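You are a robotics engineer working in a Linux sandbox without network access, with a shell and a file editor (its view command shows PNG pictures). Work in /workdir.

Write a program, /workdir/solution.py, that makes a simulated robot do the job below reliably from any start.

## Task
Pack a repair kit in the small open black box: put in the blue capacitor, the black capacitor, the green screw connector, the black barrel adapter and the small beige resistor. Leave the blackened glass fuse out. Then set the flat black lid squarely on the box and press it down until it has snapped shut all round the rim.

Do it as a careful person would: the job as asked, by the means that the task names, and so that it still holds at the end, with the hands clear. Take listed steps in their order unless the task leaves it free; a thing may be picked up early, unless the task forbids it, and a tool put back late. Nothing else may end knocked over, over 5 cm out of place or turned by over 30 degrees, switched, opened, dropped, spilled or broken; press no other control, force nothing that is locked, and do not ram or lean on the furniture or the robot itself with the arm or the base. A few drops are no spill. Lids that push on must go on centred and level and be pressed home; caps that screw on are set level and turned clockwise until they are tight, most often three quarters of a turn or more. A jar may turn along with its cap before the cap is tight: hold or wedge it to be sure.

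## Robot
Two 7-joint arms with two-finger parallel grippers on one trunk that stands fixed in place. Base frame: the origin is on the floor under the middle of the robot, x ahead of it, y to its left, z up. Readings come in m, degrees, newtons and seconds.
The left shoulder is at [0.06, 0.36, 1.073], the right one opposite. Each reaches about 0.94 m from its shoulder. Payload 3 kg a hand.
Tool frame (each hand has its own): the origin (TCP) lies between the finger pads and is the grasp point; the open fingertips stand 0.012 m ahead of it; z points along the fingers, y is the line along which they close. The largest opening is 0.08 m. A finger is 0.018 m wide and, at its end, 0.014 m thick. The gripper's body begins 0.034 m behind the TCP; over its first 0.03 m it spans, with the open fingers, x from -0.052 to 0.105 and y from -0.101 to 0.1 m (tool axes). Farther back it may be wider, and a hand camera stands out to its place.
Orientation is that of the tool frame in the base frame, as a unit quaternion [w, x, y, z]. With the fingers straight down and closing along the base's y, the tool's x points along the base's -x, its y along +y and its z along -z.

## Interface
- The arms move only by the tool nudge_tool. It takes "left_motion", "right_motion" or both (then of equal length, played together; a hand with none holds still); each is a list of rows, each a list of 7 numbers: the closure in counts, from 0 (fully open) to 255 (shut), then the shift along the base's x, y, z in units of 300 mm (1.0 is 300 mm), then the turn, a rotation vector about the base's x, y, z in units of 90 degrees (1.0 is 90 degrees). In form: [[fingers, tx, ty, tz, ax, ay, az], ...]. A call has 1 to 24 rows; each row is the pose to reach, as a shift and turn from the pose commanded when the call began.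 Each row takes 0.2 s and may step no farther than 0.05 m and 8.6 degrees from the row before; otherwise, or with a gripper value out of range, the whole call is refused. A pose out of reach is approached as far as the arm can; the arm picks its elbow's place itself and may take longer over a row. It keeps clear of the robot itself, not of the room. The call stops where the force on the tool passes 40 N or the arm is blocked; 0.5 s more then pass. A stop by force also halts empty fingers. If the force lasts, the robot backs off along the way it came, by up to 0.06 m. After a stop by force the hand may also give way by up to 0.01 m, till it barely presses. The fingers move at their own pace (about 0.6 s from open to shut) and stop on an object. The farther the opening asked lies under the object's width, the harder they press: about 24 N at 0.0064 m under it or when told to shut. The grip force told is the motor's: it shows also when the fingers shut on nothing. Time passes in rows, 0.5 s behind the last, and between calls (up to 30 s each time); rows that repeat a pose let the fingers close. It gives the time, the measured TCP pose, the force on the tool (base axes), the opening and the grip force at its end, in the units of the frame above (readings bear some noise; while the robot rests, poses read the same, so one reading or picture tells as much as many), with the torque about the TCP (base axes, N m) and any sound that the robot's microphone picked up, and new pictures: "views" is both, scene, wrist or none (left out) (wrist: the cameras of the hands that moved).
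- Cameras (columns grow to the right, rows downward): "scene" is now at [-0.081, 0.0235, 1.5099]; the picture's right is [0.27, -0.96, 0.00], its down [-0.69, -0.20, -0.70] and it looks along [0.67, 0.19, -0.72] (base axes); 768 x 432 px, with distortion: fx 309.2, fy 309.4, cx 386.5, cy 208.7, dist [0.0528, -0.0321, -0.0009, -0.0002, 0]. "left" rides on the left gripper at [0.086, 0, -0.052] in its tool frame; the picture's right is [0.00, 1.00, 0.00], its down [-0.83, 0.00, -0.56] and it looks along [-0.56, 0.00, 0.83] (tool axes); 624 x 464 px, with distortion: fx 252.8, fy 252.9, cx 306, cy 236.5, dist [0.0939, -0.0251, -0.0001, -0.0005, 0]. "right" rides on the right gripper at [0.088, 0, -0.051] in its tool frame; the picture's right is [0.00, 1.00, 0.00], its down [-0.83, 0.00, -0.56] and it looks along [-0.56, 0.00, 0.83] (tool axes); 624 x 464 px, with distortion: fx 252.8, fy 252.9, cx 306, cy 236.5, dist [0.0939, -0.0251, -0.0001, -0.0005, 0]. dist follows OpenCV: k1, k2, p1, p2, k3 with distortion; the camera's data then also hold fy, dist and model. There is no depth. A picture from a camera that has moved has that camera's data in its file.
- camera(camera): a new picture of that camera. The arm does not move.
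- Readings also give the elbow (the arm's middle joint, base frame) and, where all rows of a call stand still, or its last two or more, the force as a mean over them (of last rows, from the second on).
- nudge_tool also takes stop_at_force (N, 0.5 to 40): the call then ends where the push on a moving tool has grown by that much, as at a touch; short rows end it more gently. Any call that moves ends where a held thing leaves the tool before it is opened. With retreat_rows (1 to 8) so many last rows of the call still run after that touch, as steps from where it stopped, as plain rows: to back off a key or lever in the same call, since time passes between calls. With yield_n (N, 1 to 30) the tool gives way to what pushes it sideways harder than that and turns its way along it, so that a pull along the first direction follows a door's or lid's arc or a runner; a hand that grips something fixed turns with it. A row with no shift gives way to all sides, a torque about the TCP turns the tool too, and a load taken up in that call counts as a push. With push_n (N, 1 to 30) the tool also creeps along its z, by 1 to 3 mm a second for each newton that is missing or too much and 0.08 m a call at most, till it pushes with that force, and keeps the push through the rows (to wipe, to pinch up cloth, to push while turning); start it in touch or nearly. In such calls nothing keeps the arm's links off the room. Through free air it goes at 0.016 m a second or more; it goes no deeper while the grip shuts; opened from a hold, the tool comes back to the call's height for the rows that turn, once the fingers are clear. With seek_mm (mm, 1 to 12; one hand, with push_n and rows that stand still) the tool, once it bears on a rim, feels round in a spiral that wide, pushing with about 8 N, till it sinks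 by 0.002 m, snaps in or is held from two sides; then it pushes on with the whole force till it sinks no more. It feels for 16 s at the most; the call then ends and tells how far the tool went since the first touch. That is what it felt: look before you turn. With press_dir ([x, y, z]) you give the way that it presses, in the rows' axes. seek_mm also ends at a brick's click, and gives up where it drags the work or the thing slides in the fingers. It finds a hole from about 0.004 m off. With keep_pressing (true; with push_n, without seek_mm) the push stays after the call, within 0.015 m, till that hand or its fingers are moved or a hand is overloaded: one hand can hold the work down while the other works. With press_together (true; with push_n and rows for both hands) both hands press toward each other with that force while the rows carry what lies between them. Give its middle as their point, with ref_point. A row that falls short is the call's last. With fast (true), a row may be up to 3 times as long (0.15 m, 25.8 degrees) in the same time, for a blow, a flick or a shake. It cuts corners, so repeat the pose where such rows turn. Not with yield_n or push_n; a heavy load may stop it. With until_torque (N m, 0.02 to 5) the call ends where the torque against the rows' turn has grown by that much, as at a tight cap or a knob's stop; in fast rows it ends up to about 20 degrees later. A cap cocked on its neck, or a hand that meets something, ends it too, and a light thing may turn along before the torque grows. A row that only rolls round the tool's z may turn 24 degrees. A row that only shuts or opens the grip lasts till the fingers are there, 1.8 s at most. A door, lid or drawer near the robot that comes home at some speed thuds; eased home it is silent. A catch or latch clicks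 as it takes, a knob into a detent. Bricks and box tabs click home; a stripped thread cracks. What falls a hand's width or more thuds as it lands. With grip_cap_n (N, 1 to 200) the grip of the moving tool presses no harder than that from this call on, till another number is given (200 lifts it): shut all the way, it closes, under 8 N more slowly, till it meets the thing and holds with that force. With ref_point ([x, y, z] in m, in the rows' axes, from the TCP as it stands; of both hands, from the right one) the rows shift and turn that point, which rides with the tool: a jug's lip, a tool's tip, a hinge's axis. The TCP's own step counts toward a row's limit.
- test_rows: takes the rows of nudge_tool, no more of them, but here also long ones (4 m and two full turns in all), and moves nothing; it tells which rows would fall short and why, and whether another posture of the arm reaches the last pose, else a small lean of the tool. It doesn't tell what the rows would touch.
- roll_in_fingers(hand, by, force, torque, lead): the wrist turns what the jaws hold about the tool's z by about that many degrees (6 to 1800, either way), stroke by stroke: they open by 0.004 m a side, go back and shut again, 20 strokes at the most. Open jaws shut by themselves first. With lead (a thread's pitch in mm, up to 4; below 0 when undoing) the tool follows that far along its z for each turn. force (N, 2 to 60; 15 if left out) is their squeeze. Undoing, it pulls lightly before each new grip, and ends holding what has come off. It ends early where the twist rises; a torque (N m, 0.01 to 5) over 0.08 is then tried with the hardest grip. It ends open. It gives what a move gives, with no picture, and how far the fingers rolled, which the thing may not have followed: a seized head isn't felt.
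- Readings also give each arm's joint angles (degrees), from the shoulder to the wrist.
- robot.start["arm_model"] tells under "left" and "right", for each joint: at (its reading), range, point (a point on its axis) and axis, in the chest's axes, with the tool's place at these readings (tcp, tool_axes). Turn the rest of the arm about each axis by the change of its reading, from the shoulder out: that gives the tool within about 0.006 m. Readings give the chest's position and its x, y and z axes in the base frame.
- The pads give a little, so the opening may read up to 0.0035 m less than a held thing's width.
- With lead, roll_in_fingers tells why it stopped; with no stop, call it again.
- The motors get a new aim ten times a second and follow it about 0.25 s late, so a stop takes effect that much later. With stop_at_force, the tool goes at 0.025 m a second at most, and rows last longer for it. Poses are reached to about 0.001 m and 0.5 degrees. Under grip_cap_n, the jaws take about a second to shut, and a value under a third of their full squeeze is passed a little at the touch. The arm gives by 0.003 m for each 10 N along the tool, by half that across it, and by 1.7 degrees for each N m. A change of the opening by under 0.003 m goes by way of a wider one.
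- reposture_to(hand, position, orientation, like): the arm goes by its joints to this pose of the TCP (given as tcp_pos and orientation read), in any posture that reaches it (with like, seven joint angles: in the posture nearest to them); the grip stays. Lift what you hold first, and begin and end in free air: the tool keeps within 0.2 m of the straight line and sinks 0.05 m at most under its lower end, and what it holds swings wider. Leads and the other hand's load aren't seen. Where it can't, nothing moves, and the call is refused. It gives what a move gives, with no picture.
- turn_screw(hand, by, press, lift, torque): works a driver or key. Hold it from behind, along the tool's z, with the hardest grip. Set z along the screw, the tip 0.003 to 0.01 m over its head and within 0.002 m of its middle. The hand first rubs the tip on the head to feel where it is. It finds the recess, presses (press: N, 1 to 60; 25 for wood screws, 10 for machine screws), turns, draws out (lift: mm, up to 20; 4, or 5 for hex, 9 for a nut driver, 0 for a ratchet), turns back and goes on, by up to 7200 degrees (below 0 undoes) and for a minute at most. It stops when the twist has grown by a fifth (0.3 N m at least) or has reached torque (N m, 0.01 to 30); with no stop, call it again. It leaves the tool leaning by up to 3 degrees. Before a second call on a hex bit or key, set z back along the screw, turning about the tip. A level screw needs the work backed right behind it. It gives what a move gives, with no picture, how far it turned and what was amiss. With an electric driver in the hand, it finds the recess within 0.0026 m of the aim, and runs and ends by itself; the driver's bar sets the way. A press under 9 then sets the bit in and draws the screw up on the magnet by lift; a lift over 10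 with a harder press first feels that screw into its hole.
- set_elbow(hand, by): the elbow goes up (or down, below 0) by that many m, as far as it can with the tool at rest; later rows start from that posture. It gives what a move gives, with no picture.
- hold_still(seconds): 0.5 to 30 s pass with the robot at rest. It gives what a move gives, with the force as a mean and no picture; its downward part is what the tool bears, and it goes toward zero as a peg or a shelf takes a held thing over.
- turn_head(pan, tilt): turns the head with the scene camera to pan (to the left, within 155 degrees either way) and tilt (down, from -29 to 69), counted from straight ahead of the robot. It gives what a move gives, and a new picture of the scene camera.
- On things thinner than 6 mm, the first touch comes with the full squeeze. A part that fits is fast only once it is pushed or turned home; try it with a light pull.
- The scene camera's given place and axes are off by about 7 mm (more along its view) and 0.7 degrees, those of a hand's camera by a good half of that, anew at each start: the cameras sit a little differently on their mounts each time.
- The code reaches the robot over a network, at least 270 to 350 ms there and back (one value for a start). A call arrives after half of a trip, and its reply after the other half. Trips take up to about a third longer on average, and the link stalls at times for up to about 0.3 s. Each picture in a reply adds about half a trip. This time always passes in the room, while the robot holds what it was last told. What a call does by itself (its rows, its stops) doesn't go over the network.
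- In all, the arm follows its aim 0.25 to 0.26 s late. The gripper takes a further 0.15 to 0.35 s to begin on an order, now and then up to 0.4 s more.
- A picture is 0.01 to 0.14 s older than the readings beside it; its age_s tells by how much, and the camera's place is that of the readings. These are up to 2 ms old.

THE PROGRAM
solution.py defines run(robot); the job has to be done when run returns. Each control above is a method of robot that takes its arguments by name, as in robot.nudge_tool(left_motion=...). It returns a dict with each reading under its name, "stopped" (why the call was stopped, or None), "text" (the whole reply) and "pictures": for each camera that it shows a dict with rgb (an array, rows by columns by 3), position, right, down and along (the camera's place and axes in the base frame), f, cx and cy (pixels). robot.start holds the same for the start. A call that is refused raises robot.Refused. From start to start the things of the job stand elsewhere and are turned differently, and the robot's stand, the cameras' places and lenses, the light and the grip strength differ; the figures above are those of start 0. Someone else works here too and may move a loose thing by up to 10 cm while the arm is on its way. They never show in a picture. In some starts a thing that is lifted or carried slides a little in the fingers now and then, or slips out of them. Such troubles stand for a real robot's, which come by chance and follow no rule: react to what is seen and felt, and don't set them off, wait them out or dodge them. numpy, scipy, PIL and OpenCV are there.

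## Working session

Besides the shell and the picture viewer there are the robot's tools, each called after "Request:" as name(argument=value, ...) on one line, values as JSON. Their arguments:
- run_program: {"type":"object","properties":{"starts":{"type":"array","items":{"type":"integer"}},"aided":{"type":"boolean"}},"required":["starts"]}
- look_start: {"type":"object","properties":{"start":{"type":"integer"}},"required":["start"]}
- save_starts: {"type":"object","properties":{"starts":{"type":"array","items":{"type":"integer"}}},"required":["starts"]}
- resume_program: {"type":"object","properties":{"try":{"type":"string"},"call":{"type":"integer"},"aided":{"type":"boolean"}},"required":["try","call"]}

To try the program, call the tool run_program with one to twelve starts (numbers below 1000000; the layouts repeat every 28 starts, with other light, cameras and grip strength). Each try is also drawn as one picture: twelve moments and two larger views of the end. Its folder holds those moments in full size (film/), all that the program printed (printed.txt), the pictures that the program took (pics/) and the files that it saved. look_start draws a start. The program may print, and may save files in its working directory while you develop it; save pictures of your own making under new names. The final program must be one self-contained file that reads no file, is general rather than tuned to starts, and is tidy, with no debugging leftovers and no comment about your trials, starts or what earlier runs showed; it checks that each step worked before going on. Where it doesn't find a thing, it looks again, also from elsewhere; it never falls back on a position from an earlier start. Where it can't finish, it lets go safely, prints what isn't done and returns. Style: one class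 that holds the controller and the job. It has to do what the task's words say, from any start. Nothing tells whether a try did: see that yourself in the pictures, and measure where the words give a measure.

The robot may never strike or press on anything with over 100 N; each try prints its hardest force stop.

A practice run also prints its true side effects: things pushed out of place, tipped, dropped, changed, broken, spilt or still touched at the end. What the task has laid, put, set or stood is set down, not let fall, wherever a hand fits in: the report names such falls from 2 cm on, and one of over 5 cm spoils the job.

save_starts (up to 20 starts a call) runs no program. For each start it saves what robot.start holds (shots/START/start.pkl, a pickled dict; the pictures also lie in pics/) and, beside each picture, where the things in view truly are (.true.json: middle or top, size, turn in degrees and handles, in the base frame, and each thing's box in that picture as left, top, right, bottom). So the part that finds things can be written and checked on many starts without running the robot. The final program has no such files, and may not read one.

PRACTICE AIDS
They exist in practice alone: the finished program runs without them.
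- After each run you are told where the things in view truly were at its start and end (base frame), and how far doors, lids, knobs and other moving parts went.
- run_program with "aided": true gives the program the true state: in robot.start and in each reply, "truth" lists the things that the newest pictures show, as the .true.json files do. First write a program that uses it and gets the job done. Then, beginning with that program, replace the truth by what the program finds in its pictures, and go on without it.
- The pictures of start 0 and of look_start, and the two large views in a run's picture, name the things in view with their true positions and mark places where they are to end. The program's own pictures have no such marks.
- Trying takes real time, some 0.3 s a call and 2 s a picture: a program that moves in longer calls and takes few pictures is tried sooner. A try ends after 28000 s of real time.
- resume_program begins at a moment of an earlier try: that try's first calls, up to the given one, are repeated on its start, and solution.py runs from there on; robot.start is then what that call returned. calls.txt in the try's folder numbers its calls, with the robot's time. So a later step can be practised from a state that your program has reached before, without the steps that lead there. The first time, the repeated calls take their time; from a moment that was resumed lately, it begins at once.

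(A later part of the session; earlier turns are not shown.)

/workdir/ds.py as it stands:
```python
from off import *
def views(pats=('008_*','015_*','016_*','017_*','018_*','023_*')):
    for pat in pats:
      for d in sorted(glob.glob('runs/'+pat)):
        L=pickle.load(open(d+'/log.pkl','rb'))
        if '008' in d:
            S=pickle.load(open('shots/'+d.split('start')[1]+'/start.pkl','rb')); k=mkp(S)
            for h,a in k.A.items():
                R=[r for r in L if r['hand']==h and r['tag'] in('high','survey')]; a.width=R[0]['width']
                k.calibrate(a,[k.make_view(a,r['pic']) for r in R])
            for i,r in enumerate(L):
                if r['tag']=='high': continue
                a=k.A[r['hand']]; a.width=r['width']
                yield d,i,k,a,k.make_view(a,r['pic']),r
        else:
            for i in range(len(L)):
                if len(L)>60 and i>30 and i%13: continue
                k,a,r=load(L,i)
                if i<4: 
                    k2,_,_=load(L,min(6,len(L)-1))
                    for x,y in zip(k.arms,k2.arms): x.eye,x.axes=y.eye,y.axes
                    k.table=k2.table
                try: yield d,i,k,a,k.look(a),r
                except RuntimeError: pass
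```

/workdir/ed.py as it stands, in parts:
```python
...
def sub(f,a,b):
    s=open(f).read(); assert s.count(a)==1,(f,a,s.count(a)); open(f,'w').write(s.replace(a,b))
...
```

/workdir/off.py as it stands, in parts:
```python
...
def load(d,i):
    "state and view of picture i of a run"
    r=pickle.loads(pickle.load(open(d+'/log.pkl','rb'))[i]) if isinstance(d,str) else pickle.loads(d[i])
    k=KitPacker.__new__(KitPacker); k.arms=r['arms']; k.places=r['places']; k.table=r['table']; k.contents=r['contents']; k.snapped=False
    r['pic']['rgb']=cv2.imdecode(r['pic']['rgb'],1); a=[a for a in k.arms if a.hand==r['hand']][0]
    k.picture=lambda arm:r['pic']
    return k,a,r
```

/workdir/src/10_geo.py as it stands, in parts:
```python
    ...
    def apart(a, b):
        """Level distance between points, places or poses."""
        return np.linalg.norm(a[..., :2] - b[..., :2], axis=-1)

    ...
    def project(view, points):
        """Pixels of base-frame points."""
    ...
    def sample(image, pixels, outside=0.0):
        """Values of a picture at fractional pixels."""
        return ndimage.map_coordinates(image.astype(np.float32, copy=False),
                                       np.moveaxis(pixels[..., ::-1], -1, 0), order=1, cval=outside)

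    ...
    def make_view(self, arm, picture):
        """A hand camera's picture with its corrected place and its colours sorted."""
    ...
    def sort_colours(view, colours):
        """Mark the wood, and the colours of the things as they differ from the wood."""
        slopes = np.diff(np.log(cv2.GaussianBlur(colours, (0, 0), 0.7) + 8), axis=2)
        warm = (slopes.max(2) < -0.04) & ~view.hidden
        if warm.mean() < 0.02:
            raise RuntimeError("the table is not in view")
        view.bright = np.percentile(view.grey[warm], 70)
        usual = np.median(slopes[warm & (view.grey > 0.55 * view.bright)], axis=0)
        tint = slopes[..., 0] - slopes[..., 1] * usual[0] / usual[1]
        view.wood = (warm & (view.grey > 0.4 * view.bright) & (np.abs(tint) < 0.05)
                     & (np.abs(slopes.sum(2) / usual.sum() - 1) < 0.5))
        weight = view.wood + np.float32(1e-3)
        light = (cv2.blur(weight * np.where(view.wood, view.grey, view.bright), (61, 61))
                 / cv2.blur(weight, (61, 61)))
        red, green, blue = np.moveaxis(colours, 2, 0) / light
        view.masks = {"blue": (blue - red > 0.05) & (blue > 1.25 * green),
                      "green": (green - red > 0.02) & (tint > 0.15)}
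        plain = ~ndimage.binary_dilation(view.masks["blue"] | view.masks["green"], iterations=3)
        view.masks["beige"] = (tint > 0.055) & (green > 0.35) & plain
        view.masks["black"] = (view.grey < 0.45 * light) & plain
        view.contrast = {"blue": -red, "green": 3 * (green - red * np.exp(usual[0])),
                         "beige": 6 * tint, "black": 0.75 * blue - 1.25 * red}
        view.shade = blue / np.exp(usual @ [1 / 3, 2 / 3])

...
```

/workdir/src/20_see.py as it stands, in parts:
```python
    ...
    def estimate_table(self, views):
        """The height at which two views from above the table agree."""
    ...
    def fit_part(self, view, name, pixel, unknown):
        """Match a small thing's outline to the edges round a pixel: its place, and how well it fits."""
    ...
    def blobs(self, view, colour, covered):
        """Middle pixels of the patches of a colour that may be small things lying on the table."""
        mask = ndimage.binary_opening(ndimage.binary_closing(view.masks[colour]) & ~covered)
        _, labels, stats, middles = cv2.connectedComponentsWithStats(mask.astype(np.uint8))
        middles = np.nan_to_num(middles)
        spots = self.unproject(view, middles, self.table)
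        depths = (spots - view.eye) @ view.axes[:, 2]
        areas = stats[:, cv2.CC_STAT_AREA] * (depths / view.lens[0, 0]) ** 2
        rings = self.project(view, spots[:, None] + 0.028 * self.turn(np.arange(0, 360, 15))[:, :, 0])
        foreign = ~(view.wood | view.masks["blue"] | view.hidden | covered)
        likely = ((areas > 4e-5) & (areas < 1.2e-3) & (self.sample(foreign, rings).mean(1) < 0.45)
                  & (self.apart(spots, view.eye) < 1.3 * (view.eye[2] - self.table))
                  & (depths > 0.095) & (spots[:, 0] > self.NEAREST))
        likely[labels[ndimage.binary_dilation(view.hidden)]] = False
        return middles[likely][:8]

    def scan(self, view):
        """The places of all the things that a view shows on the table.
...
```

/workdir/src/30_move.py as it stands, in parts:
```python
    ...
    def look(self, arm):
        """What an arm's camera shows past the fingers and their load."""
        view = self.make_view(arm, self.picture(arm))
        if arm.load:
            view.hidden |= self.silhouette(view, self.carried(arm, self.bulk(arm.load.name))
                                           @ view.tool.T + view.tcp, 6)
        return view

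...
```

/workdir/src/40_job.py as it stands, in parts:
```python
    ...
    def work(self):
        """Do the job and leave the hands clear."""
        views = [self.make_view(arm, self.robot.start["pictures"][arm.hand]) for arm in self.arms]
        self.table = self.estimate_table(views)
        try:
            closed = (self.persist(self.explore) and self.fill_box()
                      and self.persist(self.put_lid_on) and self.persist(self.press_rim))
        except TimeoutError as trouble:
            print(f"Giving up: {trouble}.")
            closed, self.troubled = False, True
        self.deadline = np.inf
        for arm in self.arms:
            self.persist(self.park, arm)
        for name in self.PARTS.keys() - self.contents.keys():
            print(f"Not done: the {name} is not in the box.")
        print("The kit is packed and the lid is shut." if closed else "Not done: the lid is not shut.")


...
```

```bash
cd /workdir && cat src/30_move.py mk.sh dev.py ed.py off.py; ls runs | tail -20; df -h . | tail -1
```

```text
    # ------------------------------------------------------------------ moving

    def call(self, control, **arguments):
        """Use one of the robot's controls and note what it reads."""
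        if self.clock > self.deadline:
            raise TimeoutError("the time allowed has run out")
        try:
            reply = getattr(self.robot, control)(**arguments)
        except self.robot.Refused as refusal:
            raise RuntimeError(f"the robot refused: {refusal}") from refusal
        self.note(reply)
        return reply

    def note(self, reply):
        """Keep a reply's readings, and listen for the lid."""
        self.clock = reply.get("clock", self.clock)
        self.snapped |= any("heard" in line and "snap" in line for line in reply["text"].splitlines())
        for arm in self.arms:
            if f"{arm.hand}_tcp_pos" in reply:
                tool = Rotation.from_quat(np.roll(reply[f"{arm.hand}_orientation"], -1)).as_matrix()
                arm.pose = self.wound(arm, self.pose_of(reply[f"{arm.hand}_tcp_pos"], tool))
                arm.width = reply[f"{arm.hand}_gripper_width"]
                arm.contorted = (np.abs(reply[f"{arm.hand}_joint angles"])[:5:2] > [100, 100, 140]).any()

    def nudge(self, arm, steps, touch=None):
        """Play shifts and turns; with touch (N), stop at a contact and tell whether there was one."""
        arguments = {f"{arm.hand}_motion": [[arm.closure, *step] for step in np.round(steps, 6).tolist()]}
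        if touch:
            arguments["stop_at_force"] = touch
        stopped = self.call("nudge_tool", **arguments)["stopped"]
        if arm.load and arm.width < arm.load.width / 2:
            name = arm.load.name
            self.note_fall(arm)
            raise RuntimeError(f"the {name} has slipped out")
        if stopped and not (touch and "the force on the tool" in stopped):
            raise RuntimeError(f"the {arm.hand} hand was stopped: {stopped}")
        return bool(stopped)

    def move(self, arm, pose, step=0.024, touch=None):
        """Go straight to a pose, or as near as the arm reaches; tell whether it touched."""
        way = self.wound(arm, pose) - arm.pose
        count = int(max(np.linalg.norm(way[:3]) / step, np.linalg.norm(way[3:]) / 7)) + 1
        path = arm.pose + np.outer(np.linspace(0, 1, count + 1), way)
        for _ in range(3):
            excess = np.maximum(self.strain(arm, path[1:])[0] + 0.002, 0) / self.apart(path[1:], arm.shoulder)
            path[1:, :2] -= excess[:, None] * (path[1:, :2] - arm.shoulder[:2])
        for first in range(0, count, 24):
            origin, poses = path[first], path[first + 1:first + 25]
            turns = Rotation.from_matrix(self.tool_axes(poses) @ self.tool_axes(origin).T).as_rotvec()
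            if self.nudge(arm, np.c_[(poses - origin)[:, :3] / 0.3, turns / (np.pi / 2)], touch):
                return True
            miss = arm.pose - poses[-1]
            if not touch and (np.linalg.norm(miss[:3]) > 0.008 or np.abs(self.wrap(miss[3:])).max() > 4):
                raise RuntimeError(f"the {arm.hand} hand has not arrived")
        return False

    def settle(self, arm, pose, tolerance):
        """Come to a nearby pose, to within a level distance if the arm can."""
        for _ in range(3):
            if self.apart(pose, arm.pose) < tolerance and abs(self.wrap(pose[3] - arm.pose[3])) < 700 * tolerance:
                return
            self.move(arm, pose)
        if self.apart(pose, arm.pose) > 0.004:
            raise RuntimeError(f"the {arm.hand} hand falls short of its aim")

    def lower(self, arm, pose, beyond=0.0):
        """Come down on a pose, or feel the way to some depth beyond it; tell whether it touched."""
        if not beyond:
            return self.move(arm, pose, 0.0035, touch=4)
        way = pose - arm.pose
        near = pose - np.r_[way[:3] * min(0.004 / np.linalg.norm(way[:3]), 1), 0, 0, 0]
        return self.lower(arm, near) or self.move(arm, pose - beyond * self.RISE, 0.001, touch=3)

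    def set_opening(self, arm, opening, wait=True):
        """Open or shut the fingers, at once or during the next move."""
        arm.closure = int(np.clip(round(255 * (1 - opening / self.OPEN)), 0, 255))
        if wait:
            self.nudge(arm, np.zeros((1, 6)))

    def carried(self, arm, points):
        """Points of the held thing's own frame in the tool frame."""
        return points @ arm.load.axes.T + arm.load.origin

    def safe_height(self, arm, pose):
        """The height at which a hand that is turned like this, and its load, pass over the box."""
        points = self.fingers(0)[0]
        if arm.load:
            points = np.vstack([points, self.carried(arm, self.bulk(arm.load.name))])
        tallest = self.SHAPES["box"].size[2] + self.KNOB.top * self.snapped
        return self.table + tallest + 0.011 - (points @ self.tool_axes(pose)[2]).min()

    def over(self, arm, pose):
        """The pose from which the hand comes in along its fingers."""
        along = self.tool_axes(pose)[:, 2]
        return pose + np.r_[along * max(self.safe_height(arm, pose) - pose[2], 0.01) / along[2], 0, 0, 0]

    def rise(self, arm, height):
        """Go straight up to a height, if the hand is lower."""
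        if arm.pose[2] < height - 0.004:
            self.move(arm, np.r_[arm.pose[:2], height, arm.pose[3:]], 0.012)

    def travel(self, arm, pose, opening=None):
        """Go to a pose over the top of all things, with the other hand out of the way."""
        for other in self.arms:
            if other is not arm:
                self.park(other)
        arm.parked = False
        height = max(self.safe_height(arm, arm.pose), self.safe_height(arm, pose))
        self.rise(arm, height)
        if opening:
            self.set_opening(arm, opening, wait=False)
        self.move(arm, np.r_[pose[:2], max(pose[2], height), pose[3:]], 0.013 if arm.load else 0.024)

    def park(self, arm):
        """Take a hand up and to its own side; a contorted arm goes there by way of its first posture."""
        spot = np.array([0.5, 0.38 * arm.side, self.table + 0.24])
        if arm.contorted:
            with suppress(RuntimeError):
                self.rise(arm, self.table + 0.13)
            self.call("reposture_to", hand=arm.hand, position=spot.tolist(), orientation=[0, 0, 1, 0], like=arm.rest)
        if not arm.parked:
            yaw = arm.pose[3] - self.bearing(arm, arm.pose) + self.bearing(arm, spot)
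            self.rise(arm, self.table + 0.09)
            self.move(arm, np.r_[spot, yaw, 0, 0])
            arm.parked = True

    # ------------------------------------------------------------------ looking

    def picture(self, arm):
        """A new picture from an arm's camera."""
        return self.call("camera", camera=arm.hand)["pictures"][arm.hand]

    def look(self, arm):
        """What an arm's camera shows past the fingers and their load."""
        view = self.make_view(arm, self.picture(arm))
        if arm.load:
            view.hidden |= self.silhouette(view, self.carried(arm, self.bulk(arm.load.name))
                                           @ view.tool.T + view.tcp, 6)
        return view

    def go_look(self, arm, x, y, height):
        """Put an arm's camera over a spot, looking straight down past the open fingers.

        The fingers then slant. They point sideways, and outward only where the reach needs it,
        since the wrist is ill-behaved in line with the forearm.
        """
        if arm.contorted:
            self.park(arm)
        eye = np.array([x, y, self.table + height])
        outward = np.interp(self.apart(eye, arm.shoulder), (0.76, 0.92), (110, 160))
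        pose = np.r_[eye, self.bearing(arm, eye) - outward * arm.side, 34, 0]
        pose[:3] -= self.tool_axes(pose) @ arm.eye
        self.travel(arm, pose, self.OPEN)

    def viewer(self, place):
        """The arm to look at a place with: the one at work, unless the other is much nearer."""
        return min(self.arms, key=lambda arm: self.apart(place, arm.shoulder) + 0.1 * arm.parked)

    def inspect(self, name, arm=None):
        """Follow a thing from its last place till it is seen from right above; give that view or None."""
        close = 0.17 if name in self.PARTS else 0.2
        height = close
        for _ in range(4):
            guess = self.places[name]
            viewer = arm or self.viewer(guess)
            self.go_look(viewer, *guess[:2], height)
            view = self.look(viewer)
            if name in self.scan(view):
                if self.apart(self.places[name], guess) < 0.02:
                    return view
                height = close
            elif height == close:
                height = 0.32
            else:
                break
        return None

    def search(self, name, arm=None):
        """Look for a thing at its last place and then all over the table; give a view of it or None."""
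        view = name in self.places and self.inspect(name, arm)
        for viewer, (x, y, height) in product(sorted(self.arms, key=lambda a: a.parked), self.VIEWPOINTS):
            if not view:
                self.go_look(viewer, x, y * viewer.side, height)
                view = name in self.scan(self.look(viewer)) and self.inspect(name, arm)
        return view or None

    def find(self, name, arm=None):
        """A view from right above a thing that has to be on the table."""
        view = self.search(name, arm)
        if not view:
            raise RuntimeError(f"the {name} is not to be found")
        return view

    def glance(self, arm, name):
        """Take a last look at a thing before reaching for it; give its place as it seems from here."""
        place, view = self.places[name], self.look(arm)
        found = self.scan(view)
        if name not in found and self.bare(view, name, place) > (0.4 if name in self.PARTS else 0.05):
            raise RuntimeError(f"the {name} is no longer where it was")
        return found.get(name, place)

    def feel_table(self, arm):
        """Find the table's height: roughly from two views, then exactly by touching a bare spot."""
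        views = []
        for x, y, height in self.VIEWPOINTS[:2]:
            self.go_look(arm, x, y * arm.side, height)
            views.append(self.look(arm))
        self.table, view = self.estimate_table(views), views[0]
        room, ample = ndimage.distance_transform_edt(view.wood), 0.05 * view.lens[0, 0] / (view.eye[2] - self.table)
        rows, columns = np.indices(room.shape)
        merit = np.minimum(room, ample) - 0.15 * np.hypot(columns - view.lens[0, 2], rows - view.lens[1, 2])
        spot = self.unproject(view, np.unravel_index(merit.argmax(), merit.shape)[::-1], self.table)[0]
        pose = np.r_[spot + self.TIP * self.UP, self.bearing(arm, spot) - 150 * arm.side, 0, 0]
        self.travel(arm, pose + 0.07 * self.RISE, 0.02)
        if self.bare(self.look(arm), "resistor", np.r_[spot, pose[3] + 90]) < 0.8:
            raise RuntimeError("the spot to feel the table at is not bare")
        if not self.move(arm, pose - 0.04 * self.RISE, 0.0015, touch=3):
            raise RuntimeError("the table is not where it seemed to be")
        self.move(arm, arm.pose + 0.004 * self.RISE)
        if not self.move(arm, arm.pose - 0.008 * self.RISE, 0.0008, touch=2.5):
            raise RuntimeError("the table is not where it was felt")
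        self.table = arm.pose[2] - self.TIP - 0.0003

    def explore(self):
        """Feel the table, true up both hand cameras and note what lies about."""
        self.feel_table(self.arms[0])
        for arm in self.arms:
            pictures = []
            for x, y, height in self.VIEWPOINTS:
                self.go_look(arm, x, y * arm.side, height)
                pictures.append(self.picture(arm))
                if len(pictures) > 1 and self.calibrate(arm, [self.make_view(arm, p) for p in pictures]):
                    break
            for picture in pictures:
                self.scan(self.make_view(arm, picture))

#!/bin/bash
cd /workdir; cat src/*.py > solution.py
[ "$1" = dev ] && cat dev.py >> solution.py
python3 -m py_compile solution.py && wc -l solution.py


import pickle, time, traceback
TN={'barrel adapter':'barrel adapter','project box':'box','project box lid':'lid','screw connector':'screw connector','small resistor':'resistor','blackened fuse':'fuse'}
class Dev(KitPacker):
    LOG=[]; OUT=[]; t0=time.process_time()
    def say(s,*a): s.OUT.append('%.0f '%s.clock+' '.join(str(np.round(x,4).tolist()) if isinstance(x,(np.ndarray,float,np.floating)) else str(x) for x in a))
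    def call(s,control,**k):
        r=super().call(control,**k)
        if control=='camera':
            a=[a for a in s.arms if a.hand==k['camera']][0]; s.truth=r.get('truth')
            p=dict(r['pictures'][a.hand]); p['rgb']=cv2.imencode('.png',p['rgb'])[1]
            s.LOG.append(pickle.dumps(dict(hand=a.hand,pic=p,truth=s.truth,arms=s.arms,places=s.places,table=s.table,contents=s.contents,clock=s.clock)))
        else:
            h=[l for l in r['text'].split('\n') if 'heard' in l]; hand=k.get('hand') or [x for x in k if 'motion' in x][0][:-7]
            a=[a for a in s.arms if a.hand==hand][0]
            h+=[l[50:190] for l in r['text'].split('\n') if 'out of reach' in l]
            s.J=np.int32(r[hand+'_joint angles']).tolist()
            if control!='nudge_tool': h.append(control)
            if h or r['stopped']: s.say('  call',h,str(r['stopped'])[:40],k.get('stop_at_force'),a.pose,r[hand+'_ft_force'],a.width)
        return r
    def scan(s,view):
        f=super().scan(view); o=[]
        for n,p in f.items():
            c=[t for t in (getattr(s,'truth',None) or []) if TN.get(t['name'])==n or (t['name']=='capacitor' and 'capacitor' in n)]
            if c:
                t=min(c,key=lambda t:np.linalg.norm(t['centre'][:2]-p[:2])); y=t['yaw']+(90 if t['tilt']>60 else 0)
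                o.append(n[:5]+':e%.1f,%.1f,%.1f'%(*((p[:2]-t['centre'][:2])*1000),(p[3]-y+90)%180-90))
            else: o.append(n[:5]+':%.0f,%.0f,%.0f'%(p[0]*1000,p[1]*1000,p[3]))
        s.say('  scan',len(s.LOG)-1,*o,getattr(s,'J','')); return f
    def calibrate(s,arm,views):
        ok=super().calibrate(arm,views); s.say('calib',arm.hand,ok,(arm.eye-arm.given_eye)*1000); return ok
    def estimate_table(s,v):
        z=super().estimate_table(v); s.say('estimate',z); return z
    def feel_table(s,*a):
        t=s.table; super().feel_table(*a); s.say('table',t,s.table)
    def choose_grasp(s,name):
        g=super().choose_grasp(name); s.say('grasp',name,g.arm.hand,g.pose,'skew',g.skew,'open',g.opening,'w',g.width); return g
    def take(s,name):
        a=super().take(name); s.say('took',name,a.width,(a.pose-s.wound(a,a.load.grasp.pose))[:3]*1000); return a
    def choose_slot(s,*a):
        r=super().choose_slot(*a); s.say('slot',r*[1000,1000,1000,1]); return r
    def release(s,arm,opening):
        s.say('release',arm.hand,arm.load and arm.load.name,arm.pose); super().release(arm,opening)
    def measure_lid(s,arm):
        o,ax=arm.load.origin,arm.load.axes; super().measure_lid(arm); s.say('lid in hand',(arm.load.origin-o)*1000,Rotation.from_matrix(arm.load.axes@ax.T).as_rotvec(degrees=True))
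    def pose_for(s,arm,place):
        p=super().pose_for(arm,place); s.say('pose_for',place,p); return p
    def fit_fallen_lid(s,view):
        p=super().fit_fallen_lid(view); s.say('fallen',p,[(t['centre'],t['yaw'],t['tilt']) for t in (getattr(s,'truth',None) or []) if 'lid' in t['name']]); return p
    def recover(s):
        s.say('RECOVER'); super().recover()
def run(robot):
    d=Dev(robot)
    try: d.work()
    except Exception: d.say(traceback.format_exc()); print('CRASH',traceback.format_exc()[-150:])
    print('clock %.0f cpu %.0f pics %d'%(d.clock,time.process_time()-d.t0,len(d.LOG)))
    pickle.dump(d.LOG,open('log.pkl','wb')); open('trace.txt','w').write('\n'.join(d.OUT)+'\n')
H,G,S,M,J=['/workdir/src/'+x for x in ('00_head.py','10_geo.py','20_see.py','30_move.py','40_job.py')]
def sub(f,a,b):
    s=open(f).read(); assert s.count(a)==1,(f,a,s.count(a)); open(f,'w').write(s.replace(a,b))
def cut(f,a,b,new):
    s=open(f).read(); assert s.count(a)==1,(f,a,s.count(a)); i=s.index(a); j=s.index(b,i); open(f,'w').write(s[:i]+new+s[j:])
import glob,pickle,time,sys
exec(''.join(open(f).read() for f in sorted(glob.glob('/workdir/src/*.py'))))
TN={'barrel adapter':'barrel adapter','project box':'box','project box lid':'lid','screw connector':'screw connector','small resistor':'resistor','blackened fuse':'fuse'}
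def mkp(S):
    k=KitPacker(Record(start=S)); k.table=0.74; k.A={a.hand:a for a in k.arms}
    return k
def errs(found,truth):
    o={}
    for n,p in found.items():
        c=[t for t in truth if TN.get(t['name'])==n or (t['name']=='capacitor' and 'capacitor' in n)]
        if not c: o[n]=None; continue
        t=min(c,key=lambda t:np.linalg.norm(t['centre'][:2]-p[:2])); y=t['yaw']+(90 if t['tilt']==90 else 0)
        o[n]=np.r_[(p[:2]-t['centre'][:2])*1000,(p[3]-y+90)%180-90]
    return o
def load(d,i):
    "state and view of picture i of a run"
    r=pickle.loads(pickle.load(open(d+'/log.pkl','rb'))[i]) if isinstance(d,str) else pickle.loads(d[i])
    k=KitPacker.__new__(KitPacker); k.arms=r['arms']; k.places=r['places']; k.table=r['table']; k.contents=r['contents']; k.snapped=False
    r['pic']['rgb']=cv2.imdecode(r['pic']['rgb'],1); a=[a for a in k.arms if a.hand==r['hand']][0]
    k.picture=lambda arm:r['pic']
    return k,a,r
039_start134
039_start137
039_start138
039_start139
039_start140
039_start141
040_start142
040_start143
040_start144
040_start145
040_start250010
040_start400123
040_start5003
040_start613452
040_start77777
040_start901234
042_start129
042_start142
042_start5003
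042_start613452
/dev/vda        252G  2.5G   79G   3% /
```

```bash
cd /workdir && python3 - <<'E'
from ed import *
sub(J,'''        views = [self.make_view(arm, self.robot.start["pictures"][arm.hand]) for arm in self.arms]
        self.table = self.estimate_table(views)
''','')
E
./mk.sh dev; cat runs/042_start142/printed.txt; cat runs/042_start142/trace.txt | cut -c1-220 | head -120
```

```text
1208 solution.py
The kit is packed and the lid is shut.
clock 330 cpu 12 pics 38
0 estimate 0.7478
10 estimate 0.7435
27   call [] stopped in row 3 (right hand): the force 3 [0.6511, -0.1501, 0.7523, 169.4452, 0.0, 0.0] [0.4, 0.7, 0.1] 0.0204
31   call [] stopped in row 9 (right hand): the force 2.5 [0.651, -0.1504, 0.7523, 169.4452, 0.0, 0.0] [-0.2, -0.8, 0.7] 0.0202
31 table 0.7478 0.74
38 calib right True [1.3421, -4.8277, -8.2658]
38   scan 4 lid:e1.2,0.7,-0.2 box:e1.6,0.9,-0.5 resis:e1.2,3.0,-2.0 fuse:e2.2,4.0,0.0 black:e-37.2,-219.4,0.0 [22, 46, 13, 76, -52, 51, -87]
38   scan 4 lid:e1.2,1.3,-0.1 box:e1.3,0.3,-0.5 fuse:e1.0,-3.0,-3.0 [22, 46, 13, 76, -52, 51, -87]
52 calib left True [-1.8535, 1.0333, 1.5352]
52   scan 6 box:e1.9,-1.2,-0.5 blue :e1.7,1.8,3.0 resis:e1.0,1.1,1.0 fuse:e2.2,-4.1,0.0 black:e2.4,0.5,3.0 barre:e1.4,5.9,0.0 [22, 47, 12, 76, -52, 51, -88]
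52   scan 6 box:e2.1,0.2,-0.1 blue :e1.6,2.0,-3.0 screw:e1.2,3.5,-13.0 fuse:e2.4,-3.6,-3.0 black:e2.0,0.9,0.0 barre:e1.6,5.6,0.0 [22, 47, 12, 76, -52, 51, -88]
55   scan 7 box:e2.2,-0.3,-0.3 lid:e2.4,-1.0,0.2 blue :e1.0,4.4,0.0 resis:e0.7,1.2,7.0 black:e2.8,3.5,0.0 barre:e1.2,5.0,0.0 fuse:e3.2,-4.0,0.0 [28, 53, 11, 75, -55, 49, -80]
55 grasp box right [0.7535, -0.0645, 0.772, 171.6636, 0.0, 0.0] skew 0 open 0.018 w 0.0025
66   scan 8 box:e-1.5,-0.8,-0.7 lid:e-1.3,-1.2,0.1 [11, 59, 17, 68, -18, 54, -140]
72 took box 0.0025 [-0.4194, -0.1496, -0.4]
78   call [] stopped in row 6 (right hand): the force 3 [0.7185, -0.0288, 0.7717, 171.6241, 0.2119, -0.2454] [-0.3, -0.2, 0.3] 0.0025
78 release right box [0.7185, -0.0288, 0.7717, 171.6241, 0.2119, -0.2454]
83   scan 9 box:e-0.5,-0.6,-0.5 resis:e-0.8,1.4,7.0 black:e0.8,0.3,0.0 barre:e0.0,5.8,0.0 [43, 48, -7, 83, -38, 48, -74]
93   scan 10 box:e1.2,-2.3,-0.3 blue :e1.6,0.9,0.0 screw:e2.2,1.5,2.0 resis:e1.0,-0.7,1.0 black:e2.9,-0.6,0.0 [20, 40, 9, 100, -57, 48, -59]
93 grasp blue capacitor left [0.7016, 0.1379, 0.7558, 180.0, 0.0, 0.0] skew 0 open 0.036 w 0.025
97   scan 11 box:e1.8,-3.8,-0.3 blue :e1.6,-0.4,0.0 screw:e1.7,-0.1,2.0 [-10, 50, 34, 94, -36, 46, -140]
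102 took blue capacitor 0.0245 [0.1629, 0.214, -0.35]
102 slot [-3.0, 19.5, 19.4731, 90.0]
108   scan 12 box:e1.2,-0.6,-0.6 lid:e1.2,1.7,0.0 [16, 60, 20, 66, -21, 55, -59]
114   call [] stopped in row 6 (left hand): the force  3 [0.722, -0.0161, 0.7588, -98.5987, -0.1495, 0.1738] [0.2, 0.4, 0.0] 0.0245
114 release left blue capacitor [0.722, -0.0161, 0.7588, -98.5987, -0.1495, 0.1738]
119   scan 13 screw:e0.7,0.8,2.0 black:e2.1,-0.2,0.0 [22, 52, 4, 78, -48, 51, -71]
119 grasp black capacitor left [0.7921, 0.1378, 0.7558, 180.0, 0.0, 0.0] skew 0 open 0.036 w 0.025
123   scan 14 black:e1.0,-1.2,0.0 [-2, 64, 30, 64, -32, 58, -150]
128 took black capacitor 0.0245 [0.2954, 0.1726, 0.55]
128 slot [-3.0, -19.5, 20.348, 90.0]
134   scan 15 box:e0.8,-1.7,-0.5 [14, 57, 18, 71, -19, 53, -63]
140 release left black capacitor [0.727, 0.0223, 0.7603, -98.5985, 0.1616, -0.0122]
145   scan 16 [20, 39, 2, 100, -53, 45, -60]
149   scan 17 box:e1.3,0.3,-0.8 resis:e1.3,0.1,-2.0 fuse:e1.7,-4.6,0.0 [18, 25, 6, 102, -45, 55, -72]
151   scan 18 box:e1.4,0.2,-1.1 resis:e0.9,1.0,-2.0 fuse:e2.0,-3.8,0.0 barre:e1.6,6.3,0.0 [21, 27, 8, 97, -45, 58, -73]
154   scan 19 box:e1.4,-0.4,-0.5 screw:e1.2,3.2,-13.0 fuse:e2.5,-4.1,-3.0 barre:e1.7,5.3,0.0 [23, 46, 10, 76, -50, 50, -89]
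158   scan 20 screw:e3.9,130.8,44.0 [21, 40, 1, 100, -52, 45, -60]
161   scan 21 [13, 37, -2, 104, -50, 43, -61]
164   scan 22 [12, 22, 1, 106, -43, 54, -72]
168   scan 23 lid:e2.9,0.2,-0.1 box:e2.8,0.1,-0.4 screw:e4.2,2.7,2.0 resis:e2.9,1.8,4.0 barre:e2.7,5.9,0.0 fuse:e4.3,-3.7,0.0 [29, 17, 14, 116, -51, 53, -64]
172   scan 24 screw:e1.8,-0.1,2.0 [19, 40, 3, 99, -53, 45, -60]
172 grasp screw connector left [0.7218, 0.1949, 0.7535, 315.0, 0.0, 0.0] skew 0 open 0.021 w 0.01
177   scan 25 screw:e0.5,0.4,2.0 [6, 44, 9, 94, -10, 41, -24]
183 took screw connector 0.0091 [-0.5772, 0.0547, 0.4]
183 slot [-1.5, 0.0, 17.9604, 90.0]
189   scan 26 lid:e1.0,-1.6,-0.0 box:e0.9,-1.3,-0.5 [15, 59, 19, 70, -20, 53, -60]
195   call [] stopped in row 6 (left hand): the force  3 [0.7237, 0.003, 0.7582, -98.7605, 0.3978, -0.1117] [0.1, 0.0, 0.2] 0.0091
195 release left screw connector [0.7237, 0.003, 0.7582, -98.7605, 0.3978, -0.1117]
201   scan 27 box:e1.8,0.9,-0.5 lid:e2.6,-0.5,-0.1 resis:e1.5,3.3,1.0 barre:e2.2,4.9,0.0 [38, 50, 9, 82, -53, 53, -66]
201 grasp barrel adapter left [0.6622, -0.0831, 0.7544, 270.0, 0.0, 0.0] skew 0 open 0.0237 w 0.0127
205   scan 28 box:e2.8,-0.1,-0.5 lid:e1.4,0.2,-0.3 barre:e1.4,6.1,0.0 [23, 57, 18, 72, -19, 52, -44]
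211 took barrel adapter 0.0121 [0.9923, 0.4219, -1.05]
211 slot [33.0, 0.0, 17.3203, 180.0]
216   scan 29 box:e1.2,-0.6,-0.6 lid:e1.2,-3.7,0.3 resis:e-0.6,1.0,-2.0 [26, 50, 3, 82, -3, 46, 22]
223   call [] stopped in row 6 (left hand): the force  3 [0.6894, 0.008, 0.7562, -8.1468, -0.2287, 0.0163] [0.0, 0.3, 0.4] 0.0121
223 release left barrel adapter [0.6894, 0.008, 0.7562, -8.1468, -0.2287, 0.0163]
231   scan 30 box:e3.6,-0.9,-0.3 resis:e1.8,0.4,1.0 [29, 33, 6, 111, -59, 44, -54]
231 grasp resistor left [0.6298, 0.0824, 0.7535, 279.0, 0.0, 0.0] skew 0 open 0.02 w 0.009
235   scan 31 box:e1.3,-0.4,-0.7 resis:e1.2,0.4,1.0 [10, 39, 15, 106, -16, 36, -43]
241 took resistor 0.0083 [-0.7024, -0.967, 0.5]
241 slot [-28.5, 0.0, 18.0267, 180.0]
246   scan 32 box:e-0.2,0.5,-0.4 [26, 64, 2, 57, -2, 58, 20]
252 release left resistor [0.7491, -0.0004, 0.7586, -8.2607, -0.1391, -0.3348]
261   scan 33 box:e2.2,0.0,-0.0 lid:e2.0,0.4,-0.1 fuse:e2.8,-4.0,-3.0 [35, 47, 1, 82, -46, 52, -71]
270   scan 34 lid:e0.2,-0.2,-0.2 fuse:e1.5,4.2,3.0 [32, 42, -10, 94, -39, 44, -70]
270 grasp lid right [0.7252, -0.1702, 0.757, -0.1681, 0.0, 0.0] skew 0 open 0.035 w 0.023
276   scan 35 lid:e0.5,-0.4,-0.2 [27, 46, -12, 91, 13, 43, 8]
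282   call [] stopped in row 6 (right hand): the force 3 [0.7264, -0.171, 0.7563, 0.1146, 0.0, 0.0] [0.3, -0.3, 1.3] 0.0354
284 took lid 0.0227 [0.4562, -0.4499, 0.1]
284 pose_for [0.7502, -0.1706, 0.74, -0.1681] [0.7257, -0.1706, 0.7571, 0.1146, 0.0, 0.0]
287 lid in hand [-0.6765, -0.0575, -0.0145] [0.0092, 0.1904, -0.0927]
287 pose_for [0.7232, 0.004, 0.773, 171.9843] [0.6982, 0.0075, 0.79, -7.8257, -0.1904, 0.0093]
292   scan 37 box:e0.1,-0.3,-0.4 [33, 66, -11, 54, 12, 60, 30]
292 pose_for [0.7211, 0.0037, 0.773, 171.6236] [0.6961, 0.0074, 0.79, -8.1865, -0.1904, 0.0093]
301   call [] stopped in row 9 (right hand): the force 3 [0.6964, 0.0078, 0.7925, -8.0253, -0.441, 0.2606] [0.2, -0.1, -1.2] 0.0227
305   call ['heard: snap'] stopped in row 16 (right hand): the forc 24 [0.6967, 0.0086, 0.7898, -8.1481, -0.433, 0.3756] [-1.2, 0.0, 1.9] 0.0227
305 release right lid [0.6967, 0.0086, 0.7898, -8.1481, -0.433, 0.3756]
315   call [] stopped in row 14 (right hand): the forc 16 [0.7528, -0.0169, 0.7895, -8.2612, -0.343, 0.0248] [0.2, -0.7, 0.5] 0.0
323   call [] stopped in row 16 (right hand): the forc 16 [0.7564, 0.0155, 0.7895, -8.2611, 0.2287, -0.0165] [0.1, 0.2, 1.3] 0.0
```

```bash
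cd /workdir && cat > dg.py <<'E'
from off import *
d=pickle.load(open(sys.argv[1]+'/log.pkl','rb'))
ims=[]
for i in map(int,sys.argv[2:]):
    k,a,r=load(d,i); v=k.look(a)
    t=[t for t in r['truth'] if 'connector' in t['name']]
    if not t: print(i,'no truth'); continue
    px=k.project(v,np.array(t[0]['centre'])); x,y=np.int32(px)
    rgb=r['pic']['rgb']; R=40
    sl=np.s_[max(y-R,0):y+R,max(x-R,0):x+R]
    m=np.zeros_like(rgb); m[v.wood]=(120,80,40); m[v.masks['black']]=(255,255,255); m[v.masks['beige']]=(255,255,0); m[v.masks['green']]=(0,255,0); m[v.masks['blue']]=(0,0,255)
    ims.append(np.vstack([cv2.resize(z[sl],(320,320),interpolation=cv2.INTER_NEAREST) for z in (rgb,m)]))
    cov=np.zeros_like(v.hidden)
    print(i,px,rgb[y-2:y+3,x-2:x+3].reshape(-1,3).mean(0),rgb[y-2+30:y+33,x-2:x+3].reshape(-1,3).mean(0),[(np.round(b),k.fit_part(v,'screw connector',b,v.hidden)[1]) for b in k.blobs(v,'green',cov)], list(k.scan(v)))
cv2.imwrite('tmp/a.png',np.hstack(ims)[...,::-1])
E
python3 dg.py runs/042_start142 16 20 21 22 24
```

```text
16 [300.39480201 240.91068061] [ 79.08 122.12  85.52] [196.56 178.92 148.72] [(array([242.,  22.]), np.float32(0.5261535)), (array([98., 53.]), np.float32(0.11951342)), (array([227.,  51.]), np.float32(0.3702704)), (array([117.,  59.]), np.float32(0.14048183)), (array([144.,  72.]), np.float32(0.30901054)), (array([112.,  78.]), np.float32(0.179006)), (array([168.,  81.]), np.float32(0.5234576)), (array([140.,  96.]), np.float32(0.52045816))] []
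20 [303.16736843 240.57360544] [ 71.72 117.44  79.16] [193.88 176.36 146.6 ] [(array([230.,  46.]), np.float32(0.43233314)), (array([173.,  58.]), np.float32(0.46730003)), (array([31., 76.]), np.float32(0.15913354)), (array([150.,  71.]), np.float32(0.40986487)), (array([191.,  66.]), np.float32(0.5484677)), (array([171.,  78.]), np.float32(0.53390163)), (array([129.,  84.]), np.float32(0.38340235)), (array([ 45., 140.]), np.float32(0.30170444))] ['screw connector']
21 [377.40985866 433.22563782] [52.76 88.08 52.76] [135.53333333 118.13333333  93.        ] [(array([236.,   7.]), np.float32(0.24302071)), (array([501.,  11.]), np.float32(0.23667257)), (array([293.,  23.]), np.float32(0.1508813)), (array([421.,  17.]), np.float32(0.2034179)), (array([215.,  18.]), np.float32(0.1773419)), (array([518.,  27.]), np.float32(0.14261071)), (array([115.,  36.]), np.float32(0.09516642)), (array([244.,  27.]), np.float32(0.18394363))] []
22 [343.33931558 335.35584624] [54.72 88.96 55.72] [163.72 145.88 115.84] [(array([363.,   7.]), np.float32(0.23219912)), (array([172.,  17.]), np.float32(0.39012513)), (array([188.,  14.]), np.float32(0.17672914)), (array([331.,  29.]), np.float32(0.11290392)), (array([316.,  43.]), np.float32(0.10427114)), (array([395.,  55.]), np.float32(0.1413549)), (array([406.,  56.]), np.float32(0.3672658)), (array([401.,  71.]), np.float32(0.18904865))] []
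24 [297.64715874 247.22864009] [ 78.64 123.48  85.8 ] [187.96 170.12 140.52] [(array([223.,  55.]), np.float32(0.49435914)), (array([165.,  77.]), np.float32(0.55269355)), (array([137.,  82.]), np.float32(0.39232323)), (array([130., 104.]), np.float32(0.54201007)), (array([122., 121.]), np.float32(0.32696372)), (array([ 37., 150.]), np.float32(0.2949941)), (array([300., 246.]), np.float32(0.94340056))] ['screw connector']
```

View /workdir/tmp/a.png

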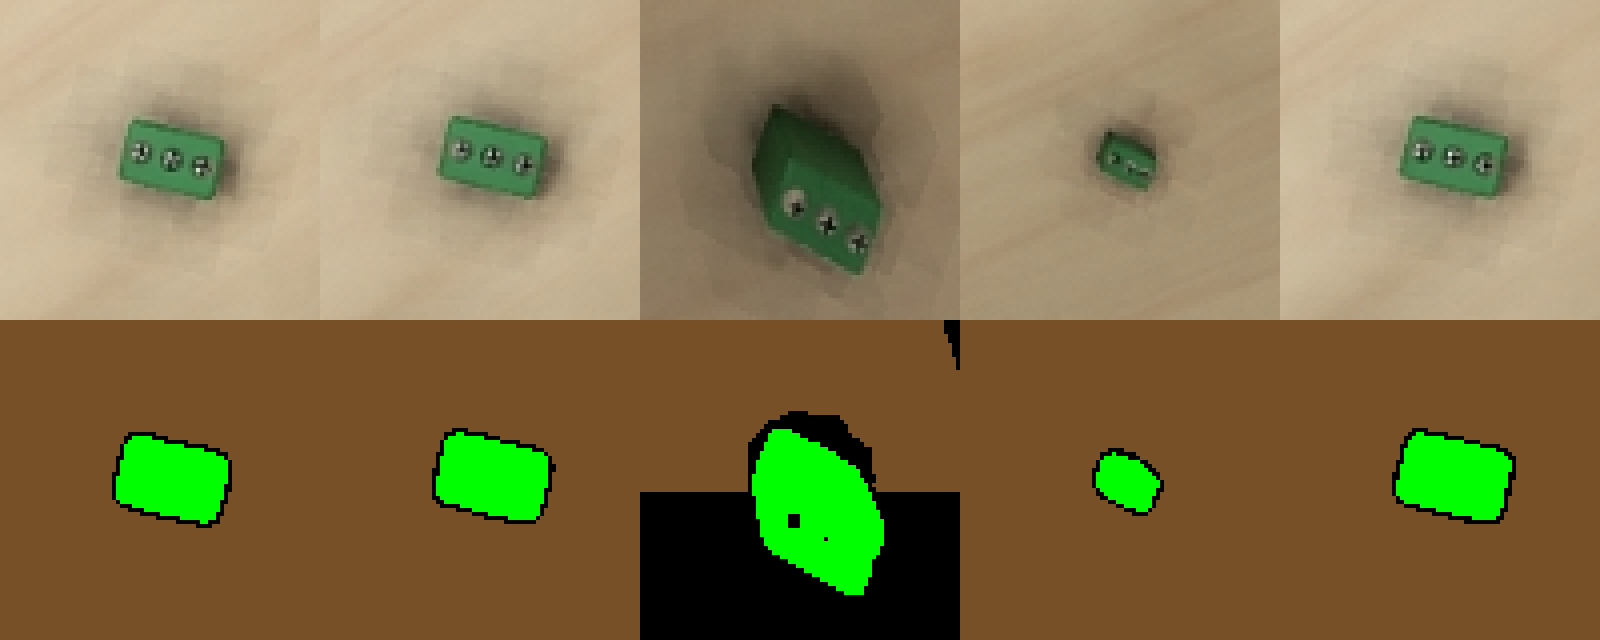

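```bash
cd /workdir && cat > dg2.py <<'E'
from off import *
d=pickle.load(open(sys.argv[1]+'/log.pkl','rb'))
ims=[]
for i in map(int,sys.argv[2:]):
    k,a,r=load(d,i); v=k.look(a)
    rgb=r['pic']['rgb'].copy()
    m=np.zeros_like(rgb); m[v.wood]=(120,80,40); m[v.masks['black']]=(255,255,255); m[v.masks['beige']]=(255,255,0); m[v.masks['green']]=(0,255,0); m[v.masks['blue']]=(0,0,255)
    k.places={}
    for n,p in k.scan(v).items():
        x,y=np.int32(k.project(v,p[:3])); cv2.putText(rgb,n[:7],(x,y),0,0.5,(255,0,0),1)
    ims.append(np.vstack([rgb,m]))
cv2.imwrite('tmp/a.png',np.hstack(ims)[...,::-1])
E
python3 dg2.py runs/042_start142 3 16 20
```

```text
(no output)
```

View /workdir/tmp/a.png

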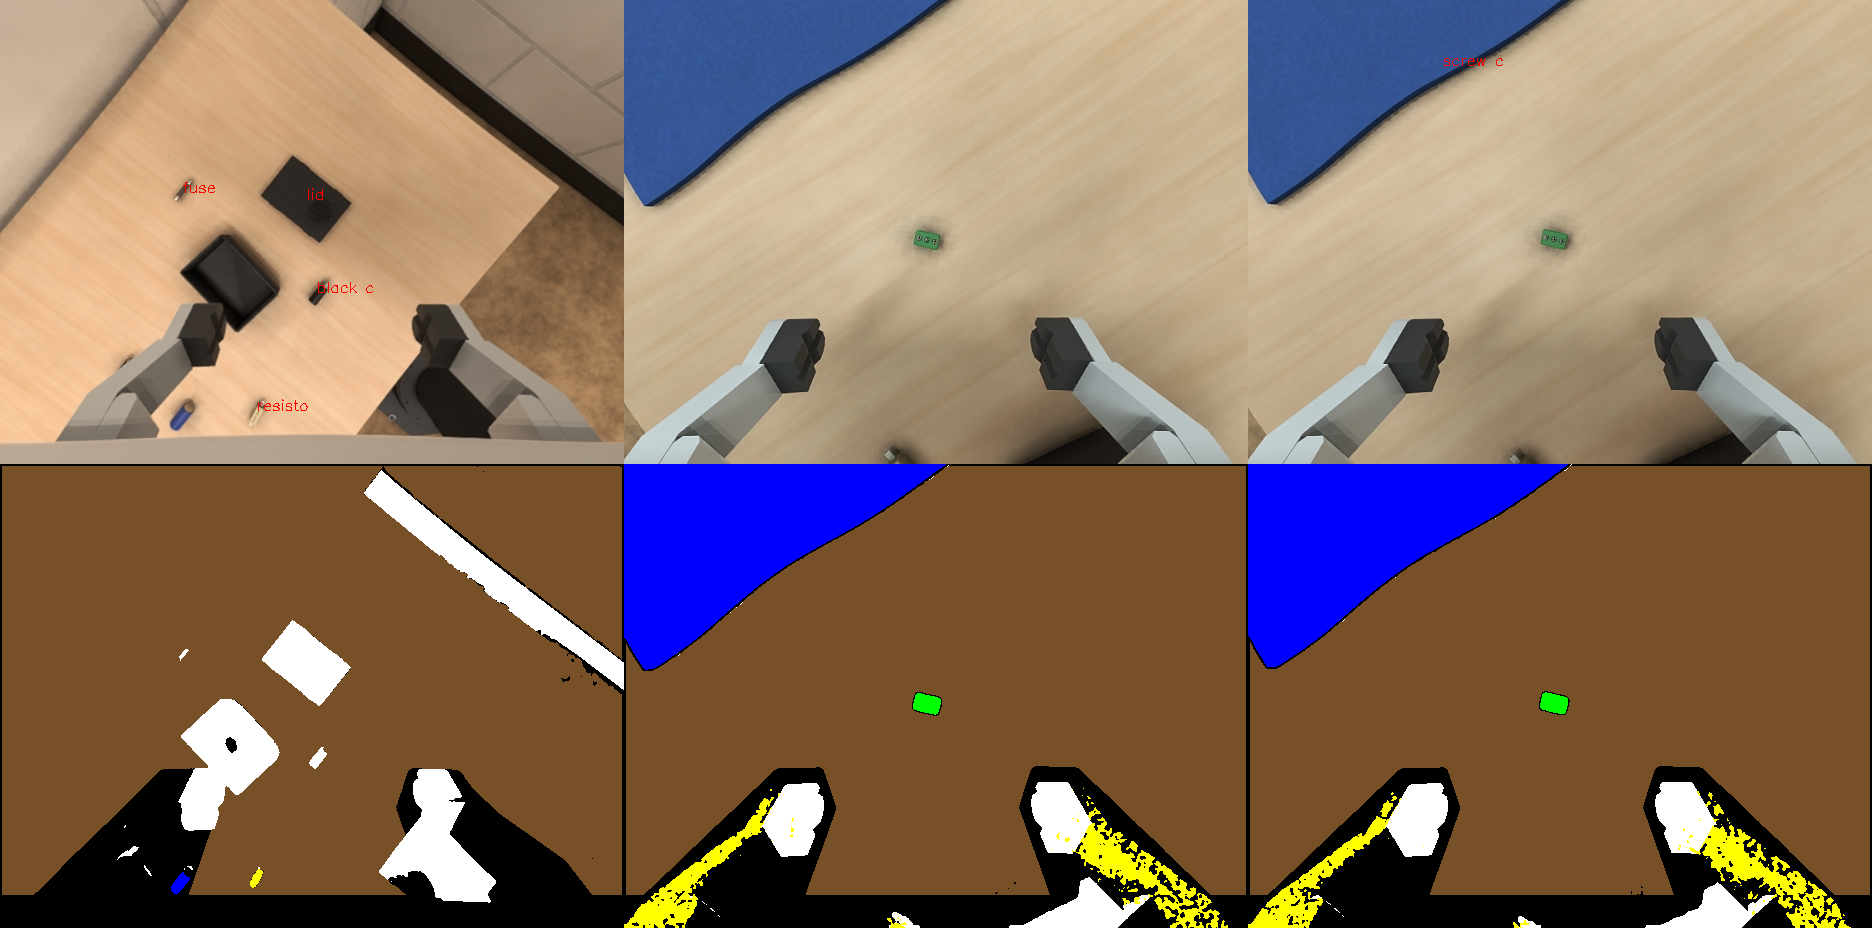

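```bash
cd /workdir && python3 - <<'E'
from ed import *
sub(G,'"green": (green - red > 0.02) & (tint > 0.15)}','"green": (green - red > 0.02) & (green > blue) & (tint > 0.15)}')
sub(S,'''        likely = ((areas > 4e-5) & (areas < 1.2e-3) & (self.sample(foreign, rings).mean(1) < 0.45)
                  & (self.apart(spots, view.eye) < 1.3 * (view.eye[2] - self.table))
                  & (depths > 0.095) & (spots[:, 0] > self.NEAREST))
''','''        aside = self.apart(spots, view.eye) / (view.eye[2] - self.table)
        likely = ((areas > 4e-5) & (areas < 1.2e-3) & (self.sample(foreign, rings).mean(1) < 0.45)
                  & (aside < 1.3) & (depths > 0.095) & (spots[:, 0] > self.NEAREST))
''')
sub(S,'return middles[likely][:8]','return middles[likely][np.argsort(aside[likely])[:8]]')
E
./mk.sh dev; python3 dg.py runs/042_start142 16 20 21 22 24; cat d2.py; ls shots | wc -l
```

```text
1208 solution.py
16 [300.39480201 240.91068061] [ 79.08 122.12  85.52] [196.56 178.92 148.72] [(array([302., 239.]), np.float32(0.9433868))] ['screw connector']
20 [303.16736843 240.57360544] [ 71.72 117.44  79.16] [193.88 176.36 146.6 ] [(array([306., 239.]), np.float32(0.9448455))] ['screw connector']
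21 [377.40985866 433.22563782] [52.76 88.08 52.76] [135.53333333 118.13333333  93.        ] [] []
22 [343.33931558 335.35584624] [54.72 88.96 55.72] [163.72 145.88 115.84] [(array([344., 335.]), np.float32(0.8542809))] ['screw connector']
24 [297.64715874 247.22864009] [ 78.64 123.48  85.8 ] [187.96 170.12 140.52] [(array([300., 246.]), np.float32(0.94340056))] ['screw connector']
from ds import *
import collections
E=collections.defaultdict(list); odd=[]; n=0; t0=time.process_time()
def truename(t,v,k):
    if t['name']!='capacitor': return TN.get(t['name'])
    p=np.r_[t['centre'][:2],0.74,t['yaw']+90]; m=k.silhouette(v,k.placed(k.body('blue capacitor'),p))&~v.hidden
    return 'blue capacitor' if v.masks['blue'][m].sum()>0.15*m.sum() else 'black capacitor'
for d,i,k,a,v,r in views(('024_*',) if len(sys.argv)>1 else ('008_*','015_*','016_*','017_*','018_*','023_*','024_*','02[5-9]_*','03*')):
    if not r['truth']: continue
    if SYN:=(len(sys.argv)>1):
        if '024' not in d: continue
        rgb=r['pic']['rgb'].astype(float); b=np.clip((rgb[...,2]-rgb[...,0])/25,0,1)[...,None]
        dark=np.median(rgb[v.wood],0)*[0.26,0.30,0.38]
        k.places.pop('black capacitor',None)
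        for t in r['truth']:
            if t['name']=='capacitor' and truename(t,v,k)=='black capacitor':
                m=k.silhouette(v,k.placed(k.body('blue capacitor'),np.r_[t['centre'][:2],0.74,t['yaw']+90]),4); rgb[m]=np.median(rgb[v.wood],0); b[m]=0
        r['pic']['rgb']=(rgb*(1-b)+b*dark).astype(np.uint8); v=k.look(a)
    f=k.scan(v); n+=1
    T=collections.defaultdict(list)
    for t in r['truth']: T[truename(t,v,k)].append(t)
    if SYN: print(i,{n[:5]:np.round(p,3).tolist() for n,p in f.items() if k.apart(p,np.array([0.69,0.14]))<0.012})
    for nm,p in f.items():
        c=[np.r_[(p[:2]-t['centre'][:2])*1000,(p[3]-t['yaw']-(90 if t['tilt']>60 else 0)+90)%180-90] for t in T[nm]]
        x=min(c,key=lambda x:np.hypot(*x[:2])) if c else None
        if x is None or np.hypot(*x[:2])>12:
            t=min(r['truth'],key=lambda t:np.linalg.norm(t['centre'][:2]-p[:2]))
            odd.append((d[5:],i,nm,np.round(p[:2],2).tolist(),t['name'],int(1000*np.linalg.norm(t['centre'][:2]-p[:2]))))
        else: E[nm].append(x)
for nm in sorted(E):
    x=np.array(E[nm]); print(nm,len(x),np.round(np.percentile(np.abs(x),90,axis=0),1))
print(n,len(odd),collections.Counter((o[2],o[4] if o[5]<70 else None) for o in odd))
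if len(odd)<45:
    for o in odd: print(*o)
print((time.process_time()-t0)/n)
29
```

```bash
cd /workdir && nproc && (nohup python3 d2.py > tmp/d2.out 2>&1 &)
```

```text
2
```

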